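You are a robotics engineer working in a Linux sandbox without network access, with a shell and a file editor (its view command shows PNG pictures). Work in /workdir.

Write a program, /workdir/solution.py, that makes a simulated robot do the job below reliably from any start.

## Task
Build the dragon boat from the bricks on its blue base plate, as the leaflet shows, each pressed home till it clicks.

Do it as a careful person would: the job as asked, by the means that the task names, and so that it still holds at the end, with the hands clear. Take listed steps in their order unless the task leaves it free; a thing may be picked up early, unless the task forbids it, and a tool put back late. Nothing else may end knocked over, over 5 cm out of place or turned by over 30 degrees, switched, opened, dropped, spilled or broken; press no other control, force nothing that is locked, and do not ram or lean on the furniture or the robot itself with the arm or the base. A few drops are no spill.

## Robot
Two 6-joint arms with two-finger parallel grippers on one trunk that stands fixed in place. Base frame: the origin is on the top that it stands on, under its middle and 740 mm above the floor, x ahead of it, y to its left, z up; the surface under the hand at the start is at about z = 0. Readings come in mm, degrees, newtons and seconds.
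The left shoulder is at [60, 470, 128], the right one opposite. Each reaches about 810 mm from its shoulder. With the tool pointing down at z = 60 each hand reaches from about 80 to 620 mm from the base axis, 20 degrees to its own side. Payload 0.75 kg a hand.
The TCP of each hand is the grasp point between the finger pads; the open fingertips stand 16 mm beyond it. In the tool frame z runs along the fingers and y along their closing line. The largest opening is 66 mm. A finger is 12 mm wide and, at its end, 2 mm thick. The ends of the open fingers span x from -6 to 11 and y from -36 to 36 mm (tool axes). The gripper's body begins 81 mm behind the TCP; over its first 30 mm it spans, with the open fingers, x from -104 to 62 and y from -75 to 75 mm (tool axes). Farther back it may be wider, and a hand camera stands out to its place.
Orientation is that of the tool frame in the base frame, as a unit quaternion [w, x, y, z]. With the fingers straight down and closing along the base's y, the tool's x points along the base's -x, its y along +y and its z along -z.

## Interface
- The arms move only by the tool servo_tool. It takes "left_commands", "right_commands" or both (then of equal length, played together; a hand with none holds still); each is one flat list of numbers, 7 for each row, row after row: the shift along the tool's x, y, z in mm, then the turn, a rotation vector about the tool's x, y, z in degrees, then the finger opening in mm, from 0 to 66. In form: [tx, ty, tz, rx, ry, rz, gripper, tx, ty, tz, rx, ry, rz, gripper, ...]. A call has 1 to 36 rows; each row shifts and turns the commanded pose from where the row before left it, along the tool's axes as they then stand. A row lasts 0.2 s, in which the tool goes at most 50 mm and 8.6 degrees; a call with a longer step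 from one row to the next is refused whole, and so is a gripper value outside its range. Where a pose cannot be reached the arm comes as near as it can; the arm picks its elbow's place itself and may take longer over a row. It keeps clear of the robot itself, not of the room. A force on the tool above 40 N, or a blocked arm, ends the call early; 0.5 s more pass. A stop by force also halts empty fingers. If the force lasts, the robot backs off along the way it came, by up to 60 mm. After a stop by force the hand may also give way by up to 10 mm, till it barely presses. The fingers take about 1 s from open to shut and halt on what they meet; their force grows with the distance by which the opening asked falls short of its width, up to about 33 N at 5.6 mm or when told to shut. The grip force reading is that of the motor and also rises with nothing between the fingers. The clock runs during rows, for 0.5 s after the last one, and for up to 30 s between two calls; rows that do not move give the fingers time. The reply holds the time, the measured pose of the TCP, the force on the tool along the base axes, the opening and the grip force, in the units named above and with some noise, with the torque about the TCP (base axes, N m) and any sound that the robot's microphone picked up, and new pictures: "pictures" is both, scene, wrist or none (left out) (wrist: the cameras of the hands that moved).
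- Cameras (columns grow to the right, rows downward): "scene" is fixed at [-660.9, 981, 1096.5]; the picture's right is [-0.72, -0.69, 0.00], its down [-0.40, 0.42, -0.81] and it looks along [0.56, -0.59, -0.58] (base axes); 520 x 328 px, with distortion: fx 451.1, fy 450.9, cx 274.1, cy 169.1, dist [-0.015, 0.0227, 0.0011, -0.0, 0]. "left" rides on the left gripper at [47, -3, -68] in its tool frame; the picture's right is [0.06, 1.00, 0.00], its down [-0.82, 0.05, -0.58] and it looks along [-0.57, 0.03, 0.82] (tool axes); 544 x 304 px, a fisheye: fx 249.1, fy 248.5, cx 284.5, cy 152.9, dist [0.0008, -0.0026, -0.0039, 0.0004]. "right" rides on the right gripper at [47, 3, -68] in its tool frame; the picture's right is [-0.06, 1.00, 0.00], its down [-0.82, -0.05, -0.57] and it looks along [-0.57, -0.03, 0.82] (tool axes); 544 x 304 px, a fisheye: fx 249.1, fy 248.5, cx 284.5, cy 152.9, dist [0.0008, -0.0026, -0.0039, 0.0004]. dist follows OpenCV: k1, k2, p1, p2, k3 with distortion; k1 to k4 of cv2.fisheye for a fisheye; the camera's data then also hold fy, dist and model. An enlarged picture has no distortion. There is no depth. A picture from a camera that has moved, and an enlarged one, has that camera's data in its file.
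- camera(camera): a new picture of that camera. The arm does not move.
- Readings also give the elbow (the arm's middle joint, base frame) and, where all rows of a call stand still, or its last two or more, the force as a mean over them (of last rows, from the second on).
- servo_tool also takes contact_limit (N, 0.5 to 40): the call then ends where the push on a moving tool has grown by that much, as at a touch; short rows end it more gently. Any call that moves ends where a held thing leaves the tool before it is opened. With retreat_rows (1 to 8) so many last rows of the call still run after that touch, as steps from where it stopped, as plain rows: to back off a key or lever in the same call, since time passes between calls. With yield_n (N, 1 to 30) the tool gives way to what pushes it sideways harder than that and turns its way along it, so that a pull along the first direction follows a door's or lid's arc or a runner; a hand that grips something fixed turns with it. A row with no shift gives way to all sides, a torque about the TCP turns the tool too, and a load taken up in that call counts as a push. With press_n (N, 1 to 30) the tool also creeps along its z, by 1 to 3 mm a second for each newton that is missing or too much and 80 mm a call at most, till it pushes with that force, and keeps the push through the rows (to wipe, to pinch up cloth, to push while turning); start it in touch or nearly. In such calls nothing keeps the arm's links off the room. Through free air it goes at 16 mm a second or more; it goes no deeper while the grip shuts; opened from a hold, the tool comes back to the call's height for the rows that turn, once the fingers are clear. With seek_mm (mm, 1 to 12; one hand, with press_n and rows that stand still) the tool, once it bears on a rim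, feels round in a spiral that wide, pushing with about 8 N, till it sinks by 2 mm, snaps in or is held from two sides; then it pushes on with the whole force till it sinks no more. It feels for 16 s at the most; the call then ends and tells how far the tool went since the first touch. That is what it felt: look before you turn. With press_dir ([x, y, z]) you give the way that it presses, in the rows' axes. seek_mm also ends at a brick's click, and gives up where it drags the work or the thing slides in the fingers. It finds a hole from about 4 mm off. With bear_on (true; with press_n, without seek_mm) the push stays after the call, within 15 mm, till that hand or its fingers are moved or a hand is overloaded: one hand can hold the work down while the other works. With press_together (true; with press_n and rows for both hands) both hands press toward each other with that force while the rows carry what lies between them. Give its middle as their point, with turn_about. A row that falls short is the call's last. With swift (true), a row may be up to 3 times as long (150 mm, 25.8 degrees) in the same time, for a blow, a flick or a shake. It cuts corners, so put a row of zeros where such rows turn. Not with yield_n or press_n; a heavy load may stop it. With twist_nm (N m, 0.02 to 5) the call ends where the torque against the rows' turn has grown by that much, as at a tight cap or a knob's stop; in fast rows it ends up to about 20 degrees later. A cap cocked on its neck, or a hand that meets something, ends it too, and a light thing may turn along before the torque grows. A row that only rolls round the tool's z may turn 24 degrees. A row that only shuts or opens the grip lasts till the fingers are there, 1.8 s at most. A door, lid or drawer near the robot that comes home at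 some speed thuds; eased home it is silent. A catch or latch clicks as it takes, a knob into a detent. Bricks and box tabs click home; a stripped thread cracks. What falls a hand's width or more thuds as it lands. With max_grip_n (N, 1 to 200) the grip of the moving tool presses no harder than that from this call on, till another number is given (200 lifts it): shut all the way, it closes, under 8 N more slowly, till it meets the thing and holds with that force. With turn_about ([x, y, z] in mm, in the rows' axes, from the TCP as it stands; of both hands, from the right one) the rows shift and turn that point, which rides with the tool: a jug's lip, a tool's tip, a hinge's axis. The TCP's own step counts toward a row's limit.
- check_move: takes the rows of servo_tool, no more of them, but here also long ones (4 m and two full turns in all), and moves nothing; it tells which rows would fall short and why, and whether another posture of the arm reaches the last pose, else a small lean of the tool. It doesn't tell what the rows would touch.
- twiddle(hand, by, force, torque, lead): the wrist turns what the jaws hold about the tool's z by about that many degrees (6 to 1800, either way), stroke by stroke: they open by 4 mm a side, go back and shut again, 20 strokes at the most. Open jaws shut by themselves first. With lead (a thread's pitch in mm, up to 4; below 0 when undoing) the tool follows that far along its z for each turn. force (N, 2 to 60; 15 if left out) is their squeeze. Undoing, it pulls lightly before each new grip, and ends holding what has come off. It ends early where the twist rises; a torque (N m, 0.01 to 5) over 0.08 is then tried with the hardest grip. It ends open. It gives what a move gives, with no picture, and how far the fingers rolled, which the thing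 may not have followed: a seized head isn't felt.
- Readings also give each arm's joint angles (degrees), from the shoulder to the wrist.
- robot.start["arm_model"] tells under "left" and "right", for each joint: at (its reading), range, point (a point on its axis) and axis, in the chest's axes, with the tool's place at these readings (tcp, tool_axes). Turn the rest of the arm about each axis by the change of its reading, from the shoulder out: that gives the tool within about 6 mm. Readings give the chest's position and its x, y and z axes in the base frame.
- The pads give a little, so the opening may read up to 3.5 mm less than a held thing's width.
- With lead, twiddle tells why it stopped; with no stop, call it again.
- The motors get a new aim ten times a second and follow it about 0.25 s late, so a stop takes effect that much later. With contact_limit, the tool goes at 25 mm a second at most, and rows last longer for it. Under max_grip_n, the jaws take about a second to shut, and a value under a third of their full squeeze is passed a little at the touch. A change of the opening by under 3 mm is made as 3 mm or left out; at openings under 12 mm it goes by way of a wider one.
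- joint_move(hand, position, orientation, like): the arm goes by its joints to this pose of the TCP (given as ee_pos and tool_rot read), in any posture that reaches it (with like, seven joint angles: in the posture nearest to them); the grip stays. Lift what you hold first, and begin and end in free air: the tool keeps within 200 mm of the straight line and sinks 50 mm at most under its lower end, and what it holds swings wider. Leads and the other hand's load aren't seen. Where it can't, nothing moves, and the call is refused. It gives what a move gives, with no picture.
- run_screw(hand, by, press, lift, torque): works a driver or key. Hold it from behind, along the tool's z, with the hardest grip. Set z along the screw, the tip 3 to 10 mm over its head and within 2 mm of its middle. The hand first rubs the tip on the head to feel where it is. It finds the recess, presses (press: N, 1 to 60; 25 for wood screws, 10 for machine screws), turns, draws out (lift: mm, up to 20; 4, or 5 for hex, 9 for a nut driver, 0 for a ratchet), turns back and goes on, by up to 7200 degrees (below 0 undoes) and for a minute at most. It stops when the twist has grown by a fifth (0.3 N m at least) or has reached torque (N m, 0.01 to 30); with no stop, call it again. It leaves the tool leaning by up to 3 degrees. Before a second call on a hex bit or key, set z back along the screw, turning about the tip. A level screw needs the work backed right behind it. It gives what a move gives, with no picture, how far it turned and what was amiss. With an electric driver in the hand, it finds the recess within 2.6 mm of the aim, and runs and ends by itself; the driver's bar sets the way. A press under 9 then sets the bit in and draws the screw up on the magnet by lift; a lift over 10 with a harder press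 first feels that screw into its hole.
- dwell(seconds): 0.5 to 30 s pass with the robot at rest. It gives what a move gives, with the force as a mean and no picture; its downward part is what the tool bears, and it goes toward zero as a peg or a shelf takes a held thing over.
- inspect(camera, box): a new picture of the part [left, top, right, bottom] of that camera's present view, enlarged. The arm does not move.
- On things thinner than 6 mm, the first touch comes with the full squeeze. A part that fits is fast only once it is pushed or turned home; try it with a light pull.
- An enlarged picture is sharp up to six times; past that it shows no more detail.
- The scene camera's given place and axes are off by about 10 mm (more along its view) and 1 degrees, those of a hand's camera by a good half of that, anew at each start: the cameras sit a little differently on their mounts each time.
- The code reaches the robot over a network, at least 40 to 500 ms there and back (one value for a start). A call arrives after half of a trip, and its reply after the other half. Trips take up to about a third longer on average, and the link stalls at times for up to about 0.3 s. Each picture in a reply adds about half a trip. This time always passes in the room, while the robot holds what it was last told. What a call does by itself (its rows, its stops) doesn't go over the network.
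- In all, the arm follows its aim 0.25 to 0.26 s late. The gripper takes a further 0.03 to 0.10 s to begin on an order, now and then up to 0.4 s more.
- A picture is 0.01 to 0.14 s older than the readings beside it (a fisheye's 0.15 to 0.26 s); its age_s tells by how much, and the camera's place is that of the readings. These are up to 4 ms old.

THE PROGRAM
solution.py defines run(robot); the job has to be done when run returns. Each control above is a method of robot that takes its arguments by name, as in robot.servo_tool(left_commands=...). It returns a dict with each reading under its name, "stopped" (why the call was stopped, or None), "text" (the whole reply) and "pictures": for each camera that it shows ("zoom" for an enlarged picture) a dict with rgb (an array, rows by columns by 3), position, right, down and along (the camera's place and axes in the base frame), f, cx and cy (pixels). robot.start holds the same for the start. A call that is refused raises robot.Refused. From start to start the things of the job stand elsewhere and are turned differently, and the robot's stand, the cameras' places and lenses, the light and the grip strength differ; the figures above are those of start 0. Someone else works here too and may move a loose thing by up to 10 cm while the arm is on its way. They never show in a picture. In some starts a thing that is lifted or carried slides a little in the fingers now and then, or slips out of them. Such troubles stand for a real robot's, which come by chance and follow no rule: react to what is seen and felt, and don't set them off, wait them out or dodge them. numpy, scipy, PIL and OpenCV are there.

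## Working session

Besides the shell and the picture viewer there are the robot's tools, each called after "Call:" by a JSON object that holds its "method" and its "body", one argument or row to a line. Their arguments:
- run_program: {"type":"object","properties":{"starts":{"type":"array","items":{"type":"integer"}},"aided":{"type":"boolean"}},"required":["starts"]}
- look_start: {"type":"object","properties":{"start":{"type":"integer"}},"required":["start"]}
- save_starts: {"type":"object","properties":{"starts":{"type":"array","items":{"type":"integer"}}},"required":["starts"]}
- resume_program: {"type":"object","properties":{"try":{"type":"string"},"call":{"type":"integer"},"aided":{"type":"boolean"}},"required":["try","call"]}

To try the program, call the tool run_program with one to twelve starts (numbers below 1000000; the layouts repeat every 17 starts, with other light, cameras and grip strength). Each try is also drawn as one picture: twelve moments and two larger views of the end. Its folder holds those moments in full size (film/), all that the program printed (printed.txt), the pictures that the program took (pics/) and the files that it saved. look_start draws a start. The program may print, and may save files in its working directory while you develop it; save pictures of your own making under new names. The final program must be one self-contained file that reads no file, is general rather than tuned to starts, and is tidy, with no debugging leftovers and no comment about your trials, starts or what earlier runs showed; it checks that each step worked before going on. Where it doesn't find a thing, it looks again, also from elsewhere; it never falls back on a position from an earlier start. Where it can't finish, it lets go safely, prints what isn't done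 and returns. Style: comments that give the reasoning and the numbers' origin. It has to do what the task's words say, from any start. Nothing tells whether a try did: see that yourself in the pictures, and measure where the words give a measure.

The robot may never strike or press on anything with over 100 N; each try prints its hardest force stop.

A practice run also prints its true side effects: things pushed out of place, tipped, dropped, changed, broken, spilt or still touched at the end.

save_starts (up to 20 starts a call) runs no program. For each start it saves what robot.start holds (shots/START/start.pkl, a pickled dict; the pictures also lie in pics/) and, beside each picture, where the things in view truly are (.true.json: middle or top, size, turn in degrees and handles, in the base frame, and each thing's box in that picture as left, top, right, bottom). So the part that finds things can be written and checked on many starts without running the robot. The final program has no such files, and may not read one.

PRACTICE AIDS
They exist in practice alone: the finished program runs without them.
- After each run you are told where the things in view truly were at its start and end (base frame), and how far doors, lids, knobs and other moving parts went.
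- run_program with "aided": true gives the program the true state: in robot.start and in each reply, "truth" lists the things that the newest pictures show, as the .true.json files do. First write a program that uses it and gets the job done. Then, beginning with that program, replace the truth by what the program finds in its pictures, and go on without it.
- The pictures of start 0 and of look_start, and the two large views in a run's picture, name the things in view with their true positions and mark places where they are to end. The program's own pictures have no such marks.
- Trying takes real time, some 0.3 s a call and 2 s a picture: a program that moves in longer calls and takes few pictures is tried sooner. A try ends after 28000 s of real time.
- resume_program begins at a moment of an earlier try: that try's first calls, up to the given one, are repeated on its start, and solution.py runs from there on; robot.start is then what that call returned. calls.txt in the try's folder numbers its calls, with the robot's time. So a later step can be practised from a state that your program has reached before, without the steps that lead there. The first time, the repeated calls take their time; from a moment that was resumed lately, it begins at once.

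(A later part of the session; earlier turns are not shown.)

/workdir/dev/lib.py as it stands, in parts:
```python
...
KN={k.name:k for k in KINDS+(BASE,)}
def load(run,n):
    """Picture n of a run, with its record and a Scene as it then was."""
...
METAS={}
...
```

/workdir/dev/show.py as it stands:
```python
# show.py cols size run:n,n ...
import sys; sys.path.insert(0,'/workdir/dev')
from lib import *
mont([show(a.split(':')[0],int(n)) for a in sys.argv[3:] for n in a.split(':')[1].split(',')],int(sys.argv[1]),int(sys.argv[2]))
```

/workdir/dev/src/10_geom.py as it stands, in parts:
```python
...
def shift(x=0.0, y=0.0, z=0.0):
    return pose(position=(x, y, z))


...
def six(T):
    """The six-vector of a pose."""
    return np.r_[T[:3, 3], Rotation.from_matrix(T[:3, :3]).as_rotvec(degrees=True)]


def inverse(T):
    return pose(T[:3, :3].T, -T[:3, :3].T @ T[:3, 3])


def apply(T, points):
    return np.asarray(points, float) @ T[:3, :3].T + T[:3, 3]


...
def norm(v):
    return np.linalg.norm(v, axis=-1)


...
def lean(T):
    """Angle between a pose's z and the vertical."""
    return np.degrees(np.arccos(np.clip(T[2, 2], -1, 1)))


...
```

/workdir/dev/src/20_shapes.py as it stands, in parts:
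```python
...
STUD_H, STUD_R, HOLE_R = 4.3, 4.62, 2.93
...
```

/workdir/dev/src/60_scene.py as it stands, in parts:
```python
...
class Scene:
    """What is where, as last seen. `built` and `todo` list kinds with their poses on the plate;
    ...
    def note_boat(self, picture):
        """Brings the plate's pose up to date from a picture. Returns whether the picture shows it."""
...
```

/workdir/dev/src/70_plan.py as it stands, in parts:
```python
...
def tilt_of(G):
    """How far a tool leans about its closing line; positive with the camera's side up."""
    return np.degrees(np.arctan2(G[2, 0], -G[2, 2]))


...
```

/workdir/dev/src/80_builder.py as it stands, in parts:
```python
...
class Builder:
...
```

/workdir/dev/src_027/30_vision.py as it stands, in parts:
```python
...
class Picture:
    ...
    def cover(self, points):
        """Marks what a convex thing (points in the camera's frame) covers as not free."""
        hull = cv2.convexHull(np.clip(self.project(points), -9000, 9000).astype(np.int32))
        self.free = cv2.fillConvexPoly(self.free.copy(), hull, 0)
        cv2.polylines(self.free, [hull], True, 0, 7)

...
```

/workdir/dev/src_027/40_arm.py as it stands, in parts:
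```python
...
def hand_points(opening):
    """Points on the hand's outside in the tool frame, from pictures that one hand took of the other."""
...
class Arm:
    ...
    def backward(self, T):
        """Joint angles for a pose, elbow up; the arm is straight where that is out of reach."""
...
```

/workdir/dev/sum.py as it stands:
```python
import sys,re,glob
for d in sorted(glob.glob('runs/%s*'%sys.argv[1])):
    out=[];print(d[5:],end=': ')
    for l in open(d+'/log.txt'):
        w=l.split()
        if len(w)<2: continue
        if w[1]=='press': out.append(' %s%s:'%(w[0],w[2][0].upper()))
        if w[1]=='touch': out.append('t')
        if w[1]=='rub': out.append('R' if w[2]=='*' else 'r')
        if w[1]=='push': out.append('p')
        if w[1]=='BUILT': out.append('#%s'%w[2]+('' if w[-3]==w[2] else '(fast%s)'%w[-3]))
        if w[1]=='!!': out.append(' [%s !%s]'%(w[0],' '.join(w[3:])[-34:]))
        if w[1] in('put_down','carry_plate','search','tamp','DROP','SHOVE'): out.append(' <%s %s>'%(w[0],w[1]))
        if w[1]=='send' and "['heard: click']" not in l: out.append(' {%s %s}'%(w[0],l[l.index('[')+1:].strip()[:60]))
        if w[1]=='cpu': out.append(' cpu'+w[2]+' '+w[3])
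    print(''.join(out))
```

```bash
cd /workdir; python dev/sum.py 028 | cut -c1-260; grep -v "rub\|rel \[\|bear\|touch" runs/028_start20/log.txt | awk '$1>=700' | cut -c1-170 | head -120
```

```text
028_start19:  103L:tRrpp#1 135R:tRrrp#2 168L:tRpp#3 <208 put_down> 229L:tRp#4 256R:tRrpp#5 292R:tRp#6 <323 DROP> [325 !dropped on purpose] <329 search> <351 put_down> 375L:tRrrp#7 409R:tRrp {422 'heard: pop']} <424 tamp>pppppppp#8(fast7) <458 tamp>pppppppp <48
028_start20:  104L:tRRrrrrpp#1 143R:tRrp#2 176L:tRrrrrpp#3 213L:tRrrp#4 246R:tRrppp#5 278R:tRrp#6 [303 !2x6 plate is not where it was seen] <307 search> 320R:tRp#7 352R:tRp#8 <387 DROP> [389 !dropped on purpose] <396 search> 410L:tRrp#9 434L:tRp#10 466L:tRrrrp
028_start22:  91L:tRpp#1 116R:tpp#2 148L:tRrrrpp#3 218L:tRrp#4 247R:tRrpp#5 282R:tRrrRpp#6 313R:tRrp#7 343R:tRp#8 371L:tRp#9 399L:tRrrp#10 <430 DROP> [432 !dropped on purpose] <438 search> 460L:tRrpp#11 496R:tRrp#12 523L:tRRrpp#13 557L:tp#14 [583 !und brick is
028_start31:  116L:tRRppp#1 144R:tRp#2 177L:tRpp#3 [204 !2x4 brick is not where it was seen] <208 search> 222L:t [229 !the boat is not where it was seen] 234L:t [244 !the boat is not where it was seen] 249L:tRrrp#4 277R:tRrppp#5 314R:tRrp#6 348R:tRp#7 382R:tRr
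028_start33:  <86 carry_plate> 217L:tpp#1 261R:tRppp#2 [288 !2x4 brick is not where it was seen] <292 search> [341 !2x4 brick is not where it was seen] {345 'stopped in row 29 (right hand): the force on the tool passe} [345 !anded pose is now the measured one]
028_start35:  <104 put_down> <111 carry_plate> 156L:tRrpp#1 185R:tRrrp#2 222L:tRrrrrpp#3 261L:t [270 !the boat is not where it was seen] 275L: [282 !the boat is not where it was seen] 287L: [294 !the boat is not where it was seen] 299L:tRrp#4 328R:tRpp#5 364R:
028_start42:  <77 carry_plate> 112L:tpp#1 138R:tRp#2 <156 SHOVE> <156 carry_plate> 206L: [211 !the boat is not where it was seen] <216 put_down> <223 carry_plate> 262R:tRpp#3 <303 put_down> 325L:tRrpp#4 356R:tRrrpp#5 390R:tRp#6 419R:tRp#7 452R:tRrp#8 [472 !2x2
028_start46:  94L:tRpp#1 133R:tRrp#2 <151 SHOVE> <151 carry_plate> 191L: [195 !the boat is not where it was seen] <200 put_down> <208 carry_plate> 249R:tRrpp#3 296L:tRp#4 324R:tRrpp#5 359R:tRrp#6 <395 DROP> [397 !dropped on purpose] <402 search> 416R:tRrp#7 <4
028_start58:  110L:tRpp#1 <144 DROP> [146 !dropped on purpose] <151 search> <168 put_down> <204 put_down> 228R:tRppp#2 269L:tRrppp#3 <313 DROP> [315 !dropped on purpose] <321 search> <339 put_down> 370L:tRp#4 400R:tRrpp#5 <435 put_down> [449 !2x4 brick is not 
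028_start75:  108L:tRrrpp#1 142R:tRp#2 <185 DROP> [187 !dropped on purpose] <194 search> 208R:tRrRpp#3 <244 DROP> [246 !dropped on purpose] <252 search> 280L:tRp#4 309R:tRrrrppp#5 346R:tRrrppptRrp#6 <377 SHOVE> <377 carry_plate> 420R: [424 !the boat is not whe
 708     held [-0.7  0.   0.   0.  -0.1] q 0.93 g 30.2
 708 press right beige round brick
 718    send servo_tool t1589 ['heard: click']
 718    push 14 F [-2.3, -5.6, 14.8] [ 0.1 -0.  -0.6 -0.2] fast 15 t1589
 722   BUILT 15 [-0.1  0.1  0.2 -0.  -0.1  0. ] fast 15 t1595 0.97
 722 search ['green 2x2 brick'] None
 727   again green 2x2 brick [303.4  17.   21.3] [ 0. -0. -1.] -> ('green 2x2 brick', array([303.6,  17. ,  21.7]), array([ 0., -0., -1.]))
 727   searched []
 727 take left green 2x2 brick [303.6  17.   31.4] studs [ 0. -0. -1.] yaw 173 tilt -50 rel 130
 731   again green 2x2 brick [303.6  17.   21.7] [ 0. -0. -1.] -> ('green 2x2 brick', array([303.9,  16. ,  23. ]), array([-0.,  0., -1.]))
 742     held [  0.2   0.5   1.7  -0.1 -43.9] q 0.90 g 30.7
 742 put_down left green 2x2 brick
 742    spot [292.7 -21.3  24.8] lean 90 -> 90
 751 take left green 2x2 brick [292.7 -21.3  24.8] studs [-0.5 -0.9  0. ] yaw -30 tilt -25 rel -115
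 755   again green 2x2 brick [287.9 -29.7  24.8] [-0.5 -0.9  0. ] -> ('green 2x2 brick', array([291.8, -30.5,  25.3]), array([-0.5, -0.9,  0. ]))
 763     held [-0.3 -0.2  1.5 51.8 -0. ] q 0.97 g 30.7
 763 put_down left green 2x2 brick
 763    spot [291.9 -13.3  21.8] lean 54 -> 0
 770 take right green 2x2 brick [288.4 -19.4   9.1] studs [-0.  0.  1.] yaw -30 tilt -0 rel -0
 775   again green 2x2 brick [288.4 -19.3  18.7] [-0.  0.  1.] -> None
 775   !! take the green 2x2 brick is not where it was seen
 779 find_boat [203.9  -3.    8.8   0.1   0.2 -88.8]
 779 search ['green 2x2 brick'] [288.4 -19.3  18.7]
 783   again green 2x2 brick [277.2 -38.5  26.6] [-0.4 -0.7 -0.6] -> ('green 2x2 brick', array([277.2, -38.9,  26.4]), array([-0.4, -0.7, -0.6]))
 783   searched []
 783 take right green 2x2 brick [280.8 -32.2  32.3] studs [-0.4 -0.7 -0.6] yaw -118 tilt -25 rel 103
 786   again green 2x2 brick [277.2 -38.9  26.4] [-0.4 -0.7 -0.6] -> ('green 2x2 brick', array([277.3, -38. ,  26.6]), array([-0.4, -0.7, -0.6]))
 789    send servo_tool t1794 ['heard: pop']
 806     held [ -0.3  -0.    2.7 -55.8  -0.1] q 0.90 g 30.7
 806 put_down right green 2x2 brick
 806    spot [ 239.1 -150.    22.4] lean 58 -> 0
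 814 take right green 2x2 brick [ 231. -150.    9.] studs [ 0. -0.  1.] yaw 90 tilt -0 rel -0
 818   again green 2x2 brick [ 231.  -150.    18.6] [ 0. -0.  1.] -> None
 818   !! take the green 2x2 brick is not where it was seen
 821 find_boat [198.3  -0.7   8.7   0.1   0.2 -89.7]
 821 search ['green 2x2 brick'] [ 231.  -150.    18.6]
 827   again green 2x2 brick [ 191.9 -147.9   19. ] [-0.1  0.1 -1. ] -> ('green 2x2 brick', array([ 193.4, -148.9,   22.3]), array([ 0., -0., -1.]))
 827   searched []
 827 take right green 2x2 brick [ 193.4 -148.9   31.9] studs [ 0. -0. -1.] yaw -90 tilt 38 rel -142
 830   again green 2x2 brick [ 193.4 -148.9   22.3] [ 0. -0. -1.] -> ('green 2x2 brick', array([ 193.6, -149.1,   22.5]), array([ 0., -0., -1.]))
 837     held [-0.   0.7  2.3  0.  36.4] q 1.00 g 30.7
 837 put_down right green 2x2 brick
 837    spot [ 209.7 -140.5   24.8] lean 90 -> 90
 846 take right green 2x2 brick [ 209.7 -140.5   24.8] studs [-1.  0. -0.] yaw 90 tilt -50 rel 40
 851   again green 2x2 brick [ 200.1 -140.5   24.8] [-1.  0. -0.] -> ('green 2x2 brick', array([ 199.3, -139.4,   24.6]), array([-1., -0.,  0.]))
 860     held [-0.  -0.4  2.5  0.2 36.6] q 0.93 g 30.4
 860 put_down right green 2x2 brick
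 860    spot [ 200.5 -140.1    9. ] lean 0 -> 0
 866 take right green 2x2 brick [ 201.1 -138.7    9.2] studs [ 0. -0.  1.] yaw 90 tilt -0 rel -0
 880     held [-0.3  0.   0.  -0.  -0. ] q 0.86 g 30.4
 880 press right green 2x2 brick
 893    send servo_tool t2055 ['heard: click']
 893    push 14 F [-1.2, -1.8, 14.5] [ 0.3  0.4 -0.4  0.2] fast 15 t2055
 894    push 20 F [1.8, 1.5, 21.5] [ 0.4  0.4 -0.4  0. ] fast 15 t2058
 895    push 26 F [-0.3, 1.0, 28.1] [ 0.4  0.5 -0.5  0. ] fast 15 t2060
 897    push 32 F [0.8, 1.6, 30.7] [-0.1  0.  -0.3  0.1] fast 15 t2062
 899    push 38 F [0.1, -0.3, 35.4] [-0.1  0.  -0.4  0. ] fast 15 t2065
 901    push 41 F [1.7, 3.8, 37.9] [-0.1  0.1 -0.6  0.2] fast 15 t2068
 906 tamp green 2x2 brick
 915    push 10 F [-0.6, 0.0, 13.5]  fast 15 t2091
 916    push 18 F [-1.1, -1.3, 22.2]  fast 15 t2093
 917    push 26 F [0.4, 1.1, 26.8]  fast 15 t2095
 918    push 32 F [-0.5, -1.4, 31.7]  fast 15 t2097
 927    push 10 F [-1.3, -2.4, 11.7]  fast 15 t2113
 928    push 18 F [-2.6, -3.6, 18.9]  fast 15 t2115
 929    push 26 F [-0.8, -0.7, 28.3]  fast 15 t2118
 930    push 32 F [-1.4, -3.1, 33.0]  fast 15 t2120
 934   BUILT 16 [-0.3  0.1 -0.2  0.2  0.1  0.2] fast 15 t2126 0.92
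 934 tamp green 2x2 brick
 942    push 10 F [0.3, -0.3, 13.9]  fast 15 t2140
 943    push 18 F [-0.5, -1.9, 19.9]  fast 15 t2142
 944    push 26 F [-0.9, -2.1, 25.9]  fast 15 t2145
 945    push 32 F [0.9, 0.7, 34.9]  fast 15 t2147
 957    push 10 F [-0.6, -2.4, 12.9]  fast 15 t2169
 958    push 18 F [0.1, -0.5, 19.8]  fast 15 t2171
 959    push 26 F [-1.8, -4.0, 28.2]  fast 15 t2174
 960    push 32 F [-0.6, -1.2, 35.6]  fast 15 t2176
 962 tamp beige round brick
 969   !! tamp the boat is not where it was seen
 974 find_boat [198.6  -1.3   8.7   0.1   0.2 -89.6]
 974 take left orange 1x2 brick [166.3 337.1  10. ] studs [-0.  0.  1.] yaw -125 tilt 0 rel -0
1018   !! take the fingers do not get down to the orange 1x2 brick
1023 find_boat [198.8  -1.3   8.8   0.2   0.2 -89.6]
1023 take left orange 1x2 brick [166.7 337.9   9.6] studs [0. 0. 1.] yaw -125 tilt -0 rel -0
1066   !! take the fingers do not get down to the orange 1x2 brick
1071 find_boat [198.4  -1.6   8.8   0.1   0.2 -89.6]
1071 take left orange 1x2 brick [166.8 337.6   9.5] studs [0. 0. 1.] yaw -125 tilt -0 rel -0
1113   !! take the fingers do not get down to the orange 1x2 brick
1118 find_boat [198.6  -1.6   8.7   0.1   0.2 -89.6]
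1118 take left orange 1x2 brick [166.8 337.9   9.5] studs [-0.  0.  1.] yaw -125 tilt -0 rel -0
1164     held [-0.2 -0.2  5.9 -0.1 -0.2] q 0.85 g 30.4
1164 put_down left orange 1x2 brick
1164    spot [184.9 169.5   9.1] lean 0 -> 0
1172 take left orange 1x2 brick [183.7 170.2   8.9] studs [ 0. -0.  1.] yaw 90 tilt 0 rel -0
1186     held [0.2 0.2 0.8 0.3 0.1] q 0.89 g 30.4
1186 press left orange 1x2 brick
1197    send servo_tool t2542 ['heard: click']
1197    push 14 F [-0.4, 1.0, 18.1] [-0.4  0.2 -1.2  0.1] fast 16 t2542
1198    push 20 F [-0.1, 1.8, 22.9] [-0.3  0.2 -1.3  0. ] fast 16 t2545
1199    push 26 F [-1.1, 1.6, 28.1] [-0.3  0.2 -1.4  0. ] fast 16 t2547
1201    push 32 F [0.0, 1.0, 34.3] [-0.3 -0.2 -0.8  0. ] fast 16 t2550
1203    push 36 F [1.2, 1.5, 37.6] [-0.3 -0.  -0.9  0.1] fast 16 t2552
1208   BUILT 17 [-0.2 -0.  -0.7  0.   0.5  0. ] fast 16 t2559 0.88
1208 take right red 2x3 brick [418.9  22.3   8.1] studs [-0. -0.  1.] yaw 139 tilt -15 rel -15
1229     held [  8.    0.8  -0.4   0.2 -14.7] q 0.87 g 46.4
1229 put_down right red 2x3 brick
1229    spot [288.2 -28.3   9.1] lean 0 -> 0
1237 take right red 2x3 brick [288.8 -26.7   8.7] studs [ 0. -0.  1.] yaw -150 tilt -0 rel -0
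1250     held [-0.4  0.  -0.6  0.2  0. ] q 0.91 g 30.4
1250 press right red 2x3 brick
1259    send servo_tool t2669 ['heard: click']
1259    push 14 F [0.0, 2.0, 16.6] [ 1.1  0.1 -0.2 -0.1] fast 17 t2669
1260    push 20 F [-1.7, -4.1, 17.8] [ 1.1  0.1 -0.3 -0.1] fast 17 t2671
1261    push 26 F [1.4, 0.3, 26.3] [ 1.2  0.1 -0.3 -0.1] fast 17 t2673
1263    push 32 F [-0.3, 0.1, 27.9] [ 0.4  0.2 -0.3  0. ] fast 17 t2676
1265    push 38 F [0.8, 4.2, 36.9] [ 0.4  0.2 -0.2  0.1] fast 17 t2679
1270   !! press_home the boat is not where it was seen
1274 find_boat [197.9  -1.7   8.8   0.1   0.3 -89.6]
1277   !! step the boat is not where it was seen
1281 find_boat [198.   -2.    8.7   0.1   0.2 -89.7]
```

```bash
cd /workdir; awk '$1>=218 && $1<=252' runs/028_start31/log.txt | cut -c1-170; awk '$1>=258 && $1<=302' runs/028_start35/log.txt | cut -c1-170;  python dev/show.py 4 450 028_start31:229,244 028_start35:270,282 028_start20:969,1270,789,1018
```

```text
 222     held [ 0.1  0.2  0.9  0.2 -0. ] q 0.91 g 30.4
 222 press left yellow 2x4 brick
 224     rel [ 0.2  1.  31.   0.2  0.2 -0.4] hand [0.  0.3 0.9 0.1 0.3] q 0.91 0.98 plate [216.3   0.1   8.9 -90. ]
 226     rel [ 1.  -0.6  8.6  0.2  0.1 -0.2] hand [0.1 0.3 0.9 0.1 0.4] q 0.91 0.98 plate [216.6  -0.2   9.1 -90. ]
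 228    bear 6.0 [ 1.9 -0.7  3.8 -0.1] [ 0.3 -2.4  7.7]
 228    touch F [0.3, -2.4, 7.7]
 229   !! watch the boat is not where it was seen
 234 find_boat [213.9   2.1   8.8  -0.1   0.1 -90.1]
 234 press left yellow 2x4 brick
 237     rel [ 2.9 -1.3 31.3  0.  -0.9 -0.2] hand [0.  0.3 0.9 0.2 0.4] q 0.91 0.98 plate [215.5   2.    9.1 -90. ]
 241     rel [ 0.7 -0.4  7.2 -0.1 -0.1  0.1] hand [0.  0.3 0.9 0.1 0.4] q 0.91 0.98 plate [215.7   2.    8.8 -89.9]
 243    bear 6.0 [ 1.8  1.3  4.1 -0.1] [-0.2  2.   9.9]
 243    touch F [-0.2, 2.0, 9.9]
 244   !! watch the boat is not where it was seen
 249 find_boat [214.5   2.1   9.    0.   -0.1 -90. ]
 249 press left yellow 2x4 brick
 261     held [ 0.9 -0.1 -0.3  0.2  0.1] q 0.87 g 30.4
 261 press left yellow 2x4 brick
 265     rel [ 1.3  1.5 32.3  0.5 -0.3 -0.2] hand [ 0.9 -0.  -0.5  0.1  0.3] q 0.92 0.98 plate [204.1   1.7   9.5 -89.9]
 268     rel [ 1.6  0.7  9.   0.2 -0.2  0.1] hand [ 0.9 -0.  -0.5  0.1  0.3] q 0.92 0.98 plate [203.8   1.5   9.7 -89.9]
 269    bear 6.0 [1.  0.9 4.3 0. ] [0.3 1.3 7.7]
 269    touch F [0.3, 1.3, 7.7]
 270   !! watch the boat is not where it was seen
 275 find_boat [203.    5.6   9.7   0.1  -0.1 -89.8]
 275 press left yellow 2x4 brick
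 279     rel [ 3.   0.8 31.4  0.4 -0.3 -0.1] hand [ 0.8 -0.  -0.5  0.1  0.3] q 0.92 0.99 plate [202.7   5.4   9.7 -89.8]
 282   !! watch the boat is not where it was seen
 287 find_boat [202.5   5.7   9.6  -0.   -0.1 -89.7]
 287 press left yellow 2x4 brick
 291     rel [ 3.1 -0.9 35.   0.2 -0.9 -0.1] hand [ 0.8 -0.  -0.5  0.1  0.3] q 0.92 0.98 plate [202.7   5.1  10.  -89.7]
 294   !! watch the boat is not where it was seen
 299 find_boat [202.7   5.1   9.7  -0.1  -0.2 -89.7]
 299 press left yellow 2x4 brickTraceback (most recent call last):
  File "/workdir/dev/show.py", line 4, in <module>
    mont([show(a.split(':')[0],int(n)) for a in sys.argv[3:] for n in a.split(':')[1].split(',')],int(sys.argv[1]),int(sys.argv[2]))
          ~~~~^^^^^^^^^^^^^^^^^^^^^^^^
  File "/workdir/dev/lib.py", line 27, in show
    p,m,sc=load(run,n); E=inverse(p.eye)
           ~~~~^^^^^^^
  File "/workdir/dev/lib.py", line 19, in load
    m=METAS[run][n]; e=m['eye']
      ~~~~~~~~~~^^^
KeyError: 789
```

View /workdir/tmp/a.png

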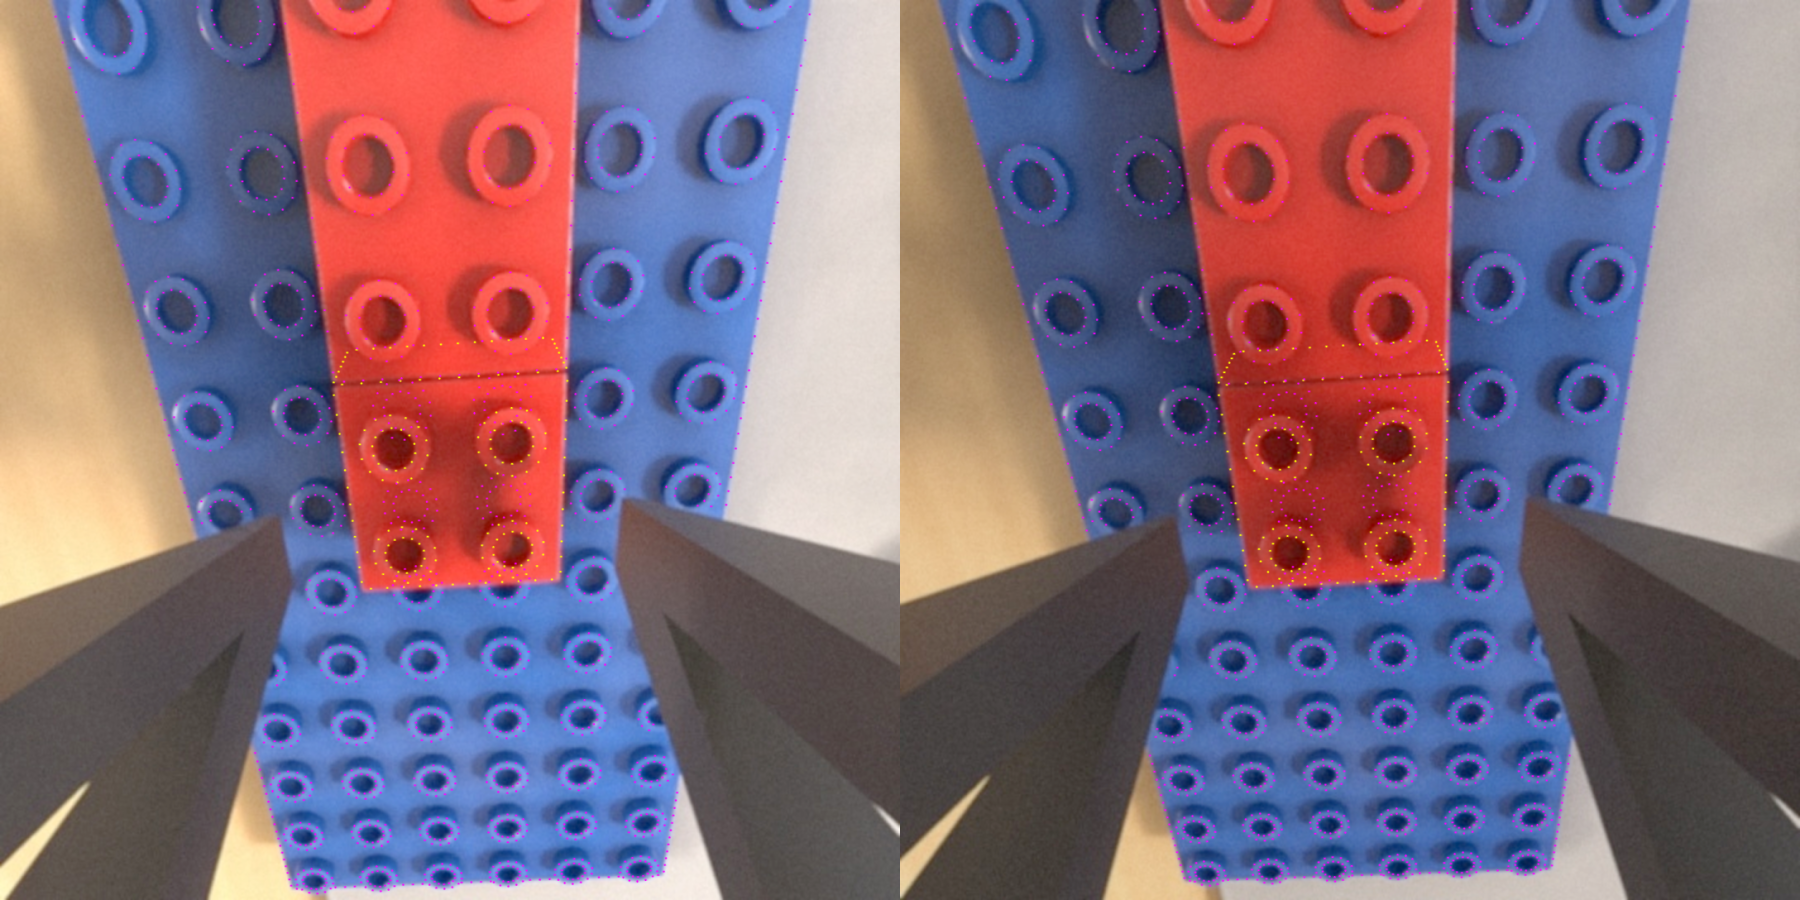

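```bash
cd /workdir; python - <<'E'
import re
s=open('/workdir/dev/lib.py').read()
s=s.replace("    m=METAS[run][n]; e=m['eye']","    n=min((k for k in METAS[run] if k>=n),default=max(METAS[run])); m=METAS[run][n]; e=m['eye']")
open('/workdir/dev/lib.py','w').write(s)
E
python dev/show.py 4 450 028_start31:229,244 028_start35:270,282 028_start20:969,1270,789,1018; cat > tmp/u7.py <<'E'
exec(open('/workdir/dev/lib.py').read())
_f=fit_in_place
def fit_in_place(*a,**k):
    r=_f(*a,**k); print('   fit',six(r[0]),'%.2f'%r[1],end=''); return r
_b=Scene.blue_match
def bm(s,p,T,px,blue):
    r=_b(s,p,T,px,blue); print(' %.2f'%r,end=''); return r
Scene.blue_match=bm
for a in sys.argv[1:]:
    run,n=a.split(':'); p,m,sc=load(run,int(n))
    if m['load']: p.cover(apply(inverse(m['mount'])@m['load'][1],KN[m['load'][0]].extremes))
    print(a,six(sc.plate)); r=sc.note_boat(p); print('\n ->',r,six(sc.plate))
E
python tmp/u7.py 028_start31:229 028_start35:270 028_start20:969 028_start20:1270 | sed 's/   fit/\n   fit/g'
```

```text
028_start31:229 [216.6   -0.19   9.08   0.12   0.12 -90.03]

   fit [216.41  -0.18   8.88   0.13   0.17 -90.02] 0.97 0.88 0.89 0.88 0.23 0.26
   fit [216.41 -16.18   8.84   0.12   0.17 -90.02] 0.98 0.89 0.89 0.88 0.23 0.26
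 -> True [216.41 -16.18   8.84   0.12   0.17 -90.02]
028_start35:270 [203.83   1.54   9.73   0.05  -0.01 -89.85]

   fit [203.91   1.55   9.87   0.11  -0.03 -89.88] 0.98 0.91 0.92 0.91 0.24 0.25
   fit [203.94 -14.45   9.85   0.12  -0.02 -89.88] 0.98 0.92 0.92 0.91 0.24 0.25
 -> True [203.94 -14.45   9.85   0.12  -0.02 -89.88]
028_start20:969 [198.65  -0.86   9.26   0.04   0.31 -89.56]

   fit [198.54  -1.01   9.32   0.     0.32 -89.59] 0.65 0.68 0.25 0.00 0.12 0.14
   fit [198.54  -1.01   9.32   0.     0.32 -89.59] 0.65 0.68 0.25 0.00 0.12 0.14
 -> False [198.65  -0.86   9.26   0.04   0.31 -89.56]
028_start20:1270 [199.62  -1.18   9.22   0.06  -0.1  -89.71]

   fit [199.18  -1.88   9.34   0.02   0.05 -89.71] 0.59 0.87 0.40 0.44 0.27 0.26
   fit [199.18  -1.88   9.34   0.02   0.05 -89.71] 0.59 0.87 0.40 0.44 0.27 0.26
 -> False [199.62  -1.18   9.22   0.06  -0.1  -89.71]
```

View /workdir/tmp/a.png

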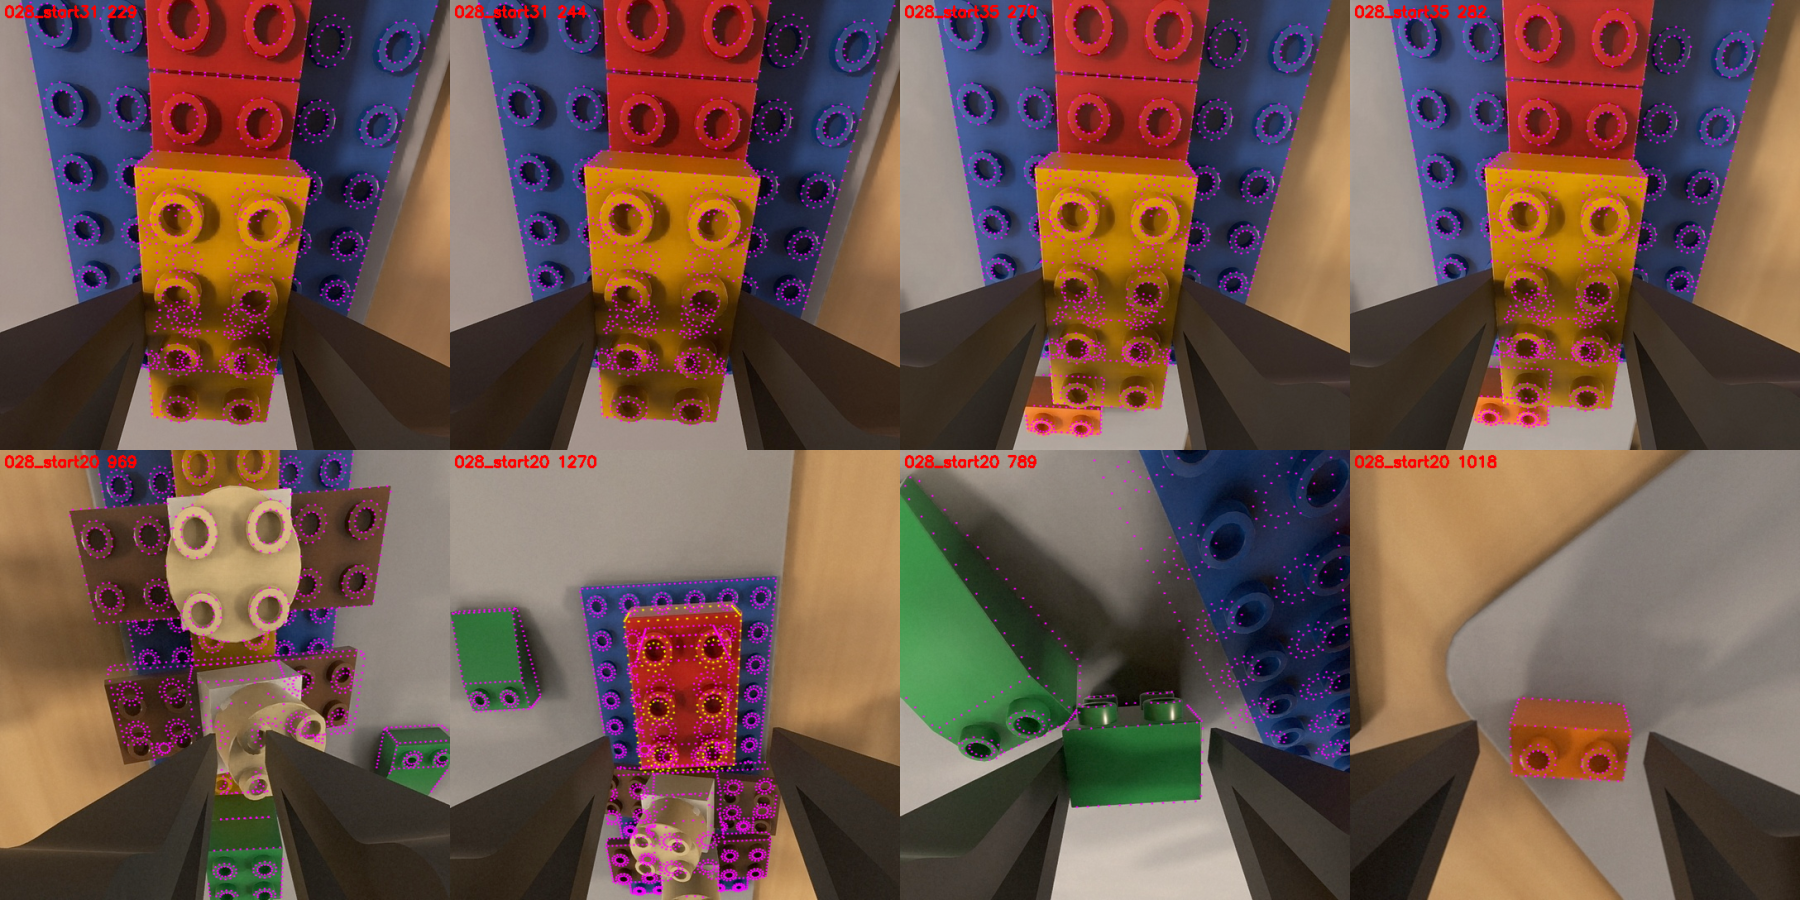

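```bash
cd /workdir; cat > tmp/u8.py <<'E'
exec(open('/workdir/dev/lib.py').read())
run='028_start20'
for n in (786,788,790,792):
    p,m,sc=load(run,n); G=m['tool']; pts=hand_points(m['opening']); W=apply(G,pts)
    print(n,six(G)[:3],'tilt',tilt_of(G),m['opening'])
    for kind,slot in sc.built:
        T=sc.plate@slot@shift(z=(kind.height+STUD_H)/2); gaps=np.abs(apply(inverse(T),W))-[*kind.half,(kind.height+STUD_H)/2]
        d=norm(np.maximum(gaps,0))+np.minimum(gaps.max(1),0)
        if d.min()<12: print('   ',kind.name,slot[:3,3],'%.1f'%d.min(),pts[d.argmin()])
E
python tmp/u8.py; grep -n "^ *\(98[0-9]\|99[0-9]\|100[0-9]\)\b" runs/028_start20/calls.txt | head -12 | cut -c1-200;  awk '$1>=325 && $1<=365' runs/028_start33/log.txt | cut -c1-200; awk '$1>=405 && $1<=530' runs/028_start19/log.txt | grep -v "push" | cut -c1-200
```

```text
786 [266.47 -57.65  84.29] tilt -25.065348236225848 66.1
    brown 2x6 plate [16.    0.   44.95] 5.4 [ 3.45 35.55 16.  ]
    white 2x2 brick [16.   0.  51.4] 8.3 [ 2.45 44.35 -4.  ]
    beige round brick [16.    0.   70.65] 6.0 [-15.6   49.63 -16.  ]
788 [272.28 -49.41  63.79] tilt -23.310210456005414 37.1
    brown 2x6 plate [16.    0.   44.95] -0.4 [-6.6  26.33  4.  ]
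    green 2x2 brick [80.    0.   44.95] 7.2 [ 23.5   40.41 -28.  ]
    beige round brick [16.    0.   70.65] 10.7 [  0.65  45.69 -40.  ]
790 [274.05 -40.79  43.32] tilt -23.755375822324417 37.1
    yellow 2x4 brick [64.   0.  25.7] 3.2 [ 23.5   40.41 -28.  ]
    brown 2x6 plate [16.    0.   44.95] -4.1 [-13.8   33.37 -12.  ]
    white 2x2 brick [16.   0.  51.4] 4.0 [  0.45  47.45 -44.  ]
    green 2x2 brick [80.    0.   44.95] 7.7 [ 29.1   47.45 -44.  ]
    beige round brick [16.    0.   70.65] 2.9 [ -2.5  66.  -66. ]
792 [274.05 -40.79  43.32] tilt -23.755375822324417 37.1
    yellow 2x4 brick [64.   0.  25.7] 3.2 [ 23.5   40.41 -28.  ]
    brown 2x6 plate [16.    0.   44.95] -4.1 [-13.8   33.37 -12.  ]
    white 2x2 brick [16.   0.  51.4] 4.0 [  0.45  47.45 -44.  ]
    green 2x2 brick [80.    0.   44.95] 7.7 [ 29.1   47.45 -44.  ]
    beige round brick [16.    0.   70.65] 2.9 [ -2.5  66.  -66. ]
980:980 2226.3 s servo_tool
981:981 2228.4 s servo_tool
982:982 2228.5 s inspect
983:983 2229.9 s servo_tool
984:984 2230.8 s servo_tool
985:985 2231.7 s servo_tool
986:986 2232.6 s servo_tool
987:987 2233.5 s servo_tool
988:988 2234.4 s servo_tool
989:989 2235.3 s servo_tool
990:990 2236.2 s servo_tool
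991:991 2236.3 s inspect
 341   !! take the red 2x4 brick is not where it was seen
 345    send servo_tool t924 ['stopped in row 29 (right hand): the force on the tool passed its limit at 47 N (the readings are from after the stop); the commanded pose is now the m']
 345   !! find_boat stopped in row 29 (right hand): the force on the tool passed its limit at 47 N (the readings are from after the stop); the commanded pose is now the measured one
 351 find_boat [196.6 -37.7   9.1   0.3  -0.2 -90.1]
 351 search ['red 2x4 brick'] [331.4 127.9  20. ]
 358   searched []
 358 take left red 2x4 brick [336.6 127.   10.7] studs [ 0. -0.  1.] yaw 5 tilt 1 rel -0
 364    send servo_tool t990 ['stopped in row 19 (right hand): the arm was blocked; the commanded pose is now the measured one']
 364   !! take stopped in row 19 (right hand): the arm was blocked; the commanded pose is now the measured one
 409     held [ 0.1 -0.1 -0.9 -0.1 -0.1] q 0.93 g 30.8
 409 press right brown 2x6 plate
 411     rel [ 1.6  0.2 27.9  0.6  0.1  0.2] hand [ 0.1 -0.1 -0.9 -0.1 -0.2] q 0.94 0.90 plate [222.    0.    9.7 -88.8]
 414     rel [ 1.9 -0.1  7.9  0.1 -0.1  0.1] hand [ 0.1 -0.1 -1.   0.  -0.2] q 0.94 0.92 plate [221.8   0.2   9.8 -88.6]
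 415    bear 6.0 [1.6 0.8 4.1 0.2] [-1.1 -1.6  6.2]
 415    touch F [-1.1, -1.6, 6.2]
 416     rel [ 1.6  0.4  4.1 -0.1  0.1  0.2] hand [ 0.1 -0.1 -1.1  0.  -0.2] q 0.94 0.92 plate [222.2   0.1   9.9 -88.6]
 416    bear 6.0 [1.6 0.4 4.1 0.2] [-1.1 -1.6  6.2]
 417    rub * [-2.6 -0.7] -> [ 0.7  0.4  4.  -0.2] lead [ 0.1 -0.5  0.2] F [ 0.7  1.4 10.6]
 418    rub   [-1.2 -0.7] -> [-0.   0.4  3.6  0. ] lead [ 0.1 -0.5 -0.1] F [ 0.7 -1.1  4.3]
 419    send servo_tool t950 ['heard: click']
 422    send servo_tool t956 ['heard: pop']
 424 tamp brown 2x6 plate
 458   BUILT 8 [ 0.   0.1 -0.2 -0.6 -0.1 -0.2] fast 7 t1023 0.95
 458 tamp brown 2x6 plate
 483 tamp brown 2x6 plate
 510 tamp yellow 2x4 brick
 517    send servo_tool t1139 ['heard: click']
```

```bash
cd /workdir; cat > tmp/u9.py <<'E'
exec(open('/workdir/dev/lib.py').read())
class R: start=pickle.load(open('/workdir/shots/7/start.pkl','rb')); Refused=Exception
b=Builder(R); print([(j['at'],j['range']) for j in R.start['arm_model']['left']['joints']] if 'joints' in R.start['arm_model']['left'] else R.start['arm_model']['left'])
run='028_start20'; load(run,5)
for n in sorted(METAS[run]):
    if 975<n<1020 or 1150<n<1166:
        m=METAS[run][n]; a=b.arms[m['side']=='right']; print(n,m['tool'][:3,3],'%.1f'%lean(m['tool']),a.backward(m['tool'])-m['offsets'],m['opening'])
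print(m['offsets'])
run='028_start33'; load(run,5)
for n in sorted(METAS[run]):
    if 285<n<372:
        m=METAS[run][n]; a=b.arms[m['side']=='right']; print(n,m['side'],m['tool'][:3,3],'%.1f'%lean(m['tool']),a.backward(m['tool'])-m['offsets'],m['opening'])
E
python tmp/u9.py; awk '$1>=280 && $1<=345' runs/028_start33/log.txt | cut -c1-150; sed -n '338,366p' runs/028_start33/calls.txt | tr '\n' ';'
```

```text
{'at': [52.66, 20.19, 0.0, 64.88, 0.0, 96.31, 52.23], 'range': [[-175.0, 175.0], [-104.0, 70.0], [0.0, 0.0], [2.0, 178.0], [-175.0, 175.0], [-105.0, 126.0], [-175.0, 175.0]], 'point': [[60.0, 470.0, -48.0], [60.0, 470.0, 0.0], [60.0, 470.0, 0.0], [156.7, 343.3, 261.1], [277.6, 184.8, 278.3], [338.0, 105.6, 286.8], [336.5, 107.6, 182.1]], 'axis': [[0.0, 0.0, -1.0], [0.795, 0.6066, 0.0], [0.0, 0.0, 0.0], [0.795, 0.6066, 0.0], [-0.6043, 0.7921, -0.086], [0.795, 0.6066, -0.0001], [0.0147, -0.0191, 0.9997]], 'slides': [False, False, False, False, False, False, False], 'tcp': [335.2, 109.4, 87.2], 'tool_axes': [[-0.9999, 0.0066, 0.014], [0.0068, 0.9998, 0.019], [-0.0139, 0.0191, -0.9997]]}
978 [162.54 334.44  77.64] 179.2 [-52.55 -29.95 148.18  -2.05  61.36  70.43] 65.8
982 [164.29 335.78  55.98] 179.4 [-50.56 -26.15 150.5   -3.29  56.07  72.97] 47.6
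991 [164.3  335.04  39.84] 179.8 [-51.06 -23.41 152.39  -2.95  51.22  72.38] 47.6
1000 [163.81 335.75  39.13] 179.7 [-51.06 -23.39 152.54  -2.92  51.16  72.37] 47.6
1009 [163.42 336.04  38.83] 179.7 [-51.13 -23.35 152.59  -2.9   51.18  72.39] 47.6
1018 [163.32 336.35  38.74] 179.7 [-51.09 -23.4  152.65  -2.9   51.17  72.43] 47.6
1152 [164.07 335.76  38.41] 179.6 [-50.85 -23.19 152.57  -3.08  50.96  72.94] 47.6
1161 [163.68 335.86  38.31] 179.6 [-50.94 -23.24 152.64  -3.08  50.95  72.86] 47.6
1164 [161.4  337.93  71.49] 178.8 [-51.35 -28.56 148.63  -2.81  61.2   72.13] 30.4
[-1.04  0.23 -0.41  2.73  0.07  0.33]
288 right [236.86  37.95  68.65] 164.0 [ 68.65  63.08  17.28   6.82 111.88  16.71] 66.0
292 right [201.65 -22.82 231.74] 179.1 [71.9  22.3  58.45  1.97 95.3  -0.35] 43.0
297 left [345.89 103.75 196.97] 179.6 [-50.92  21.66  66.58  -1.37  91.17  -4.8 ] 43.4
302 right [284.98 121.26  70.09] 151.1 [  76.82   61.6    23.26  -24.97   81.44 -109.04] 66.0
311 right [294.22 128.97  60.05] 148.9 [  76.55   63.6    21.94  -26.53   78.8  -108.74] 48.0
320 right [292.9  125.98  58.49] 149.5 [  76.57   64.37   20.49  -26.3    80.56 -109.54] 48.0
329 right [293.02 124.77  37.8 ] 149.8 [  76.58   65.65   21.79  -26.52   79.37 -109.22] 48.0
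332 right [292.73 123.68  50.12] 149.7 [  76.58   63.84   23.08  -26.5    79.44 -109.48] 48.0
341 right [304.41 129.51  59.86] 148.7 [  75.64   66.98   15.28  -26.27   81.06 -110.38] 48.0
351 right [231.93  22.09 182.92] 170.1 [ 73.24  43.54  31.91  -6.49 107.15 -57.61] 47.4
358 left [344.75 108.07 198.7 ] 179.2 [-50.76  21.1   67.1   -1.23  91.66  -5.  ] 43.4
369 right [198.97 -24.12 230.5 ] 178.9 [72.64 22.29 58.7   0.85 95.69 -0.17] 47.4
 282   BUILT 2 [ 0.   0.3  0.2  0.6 -0.2  0.1] fast 2 t752 0.88
 282 take right red 2x4 brick [333.5 124.1  10. ] studs [-0. -0.  1.] yaw -173 tilt 30 rel 30
 288   again red 2x4 brick [333.5 124.1  19.6] [-0. -0.  1.] -> None
 288   !! take the red 2x4 brick is not where it was seen
 292 find_boat [196.4 -37.8   8.9  -0.3   0.3 -90.1]
 292 search ['red 2x4 brick'] [333.5 124.1  19.6]
 297   searched []
 297 take right red 2x4 brick [332.3 125.6  10.1] studs [ 0. -0.  1.] yaw -173 tilt 29 rel 30
 341   !! take the red 2x4 brick is not where it was seen
 345    send servo_tool t924 ['stopped in row 29 (right hand): the force on the tool passed its limit at 47 N (the readings are from after the stop); 
 345   !! find_boat stopped in row 29 (right hand): the force on the tool passed its limit at 47 N (the readings are from after the stop); the command
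338 905.1 s servo_tool;339 908.2 s servo_tool;340 910.4 s servo_tool;341 910.8 s inspect;342 912.8 s servo_tool;343 916.5 s servo_tool;344 917.6 s servo_tool;345 924.0 s servo_tool;346 925.9 s servo_tool;347 933.5 s servo_tool;348 936.5 s servo_tool;349 944.6 s servo_tool;350 946.5 s servo_tool;351 946.8 s inspect;352 952.7 s servo_tool;353 953.8 s servo_tool;354 959.4 s servo_tool;355 960.5 s servo_tool;356 964.1 s servo_tool;357 968.6 s servo_tool;358 969.0 s inspect;359 975.5 s servo_tool;360 976.5 s servo_tool;361 979.6 s servo_tool;362 983.8 s servo_tool;363 984.9 s servo_tool;364 989.8 s servo_tool;365 991.6 s servo_tool;366 996.3 s servo_tool;
```

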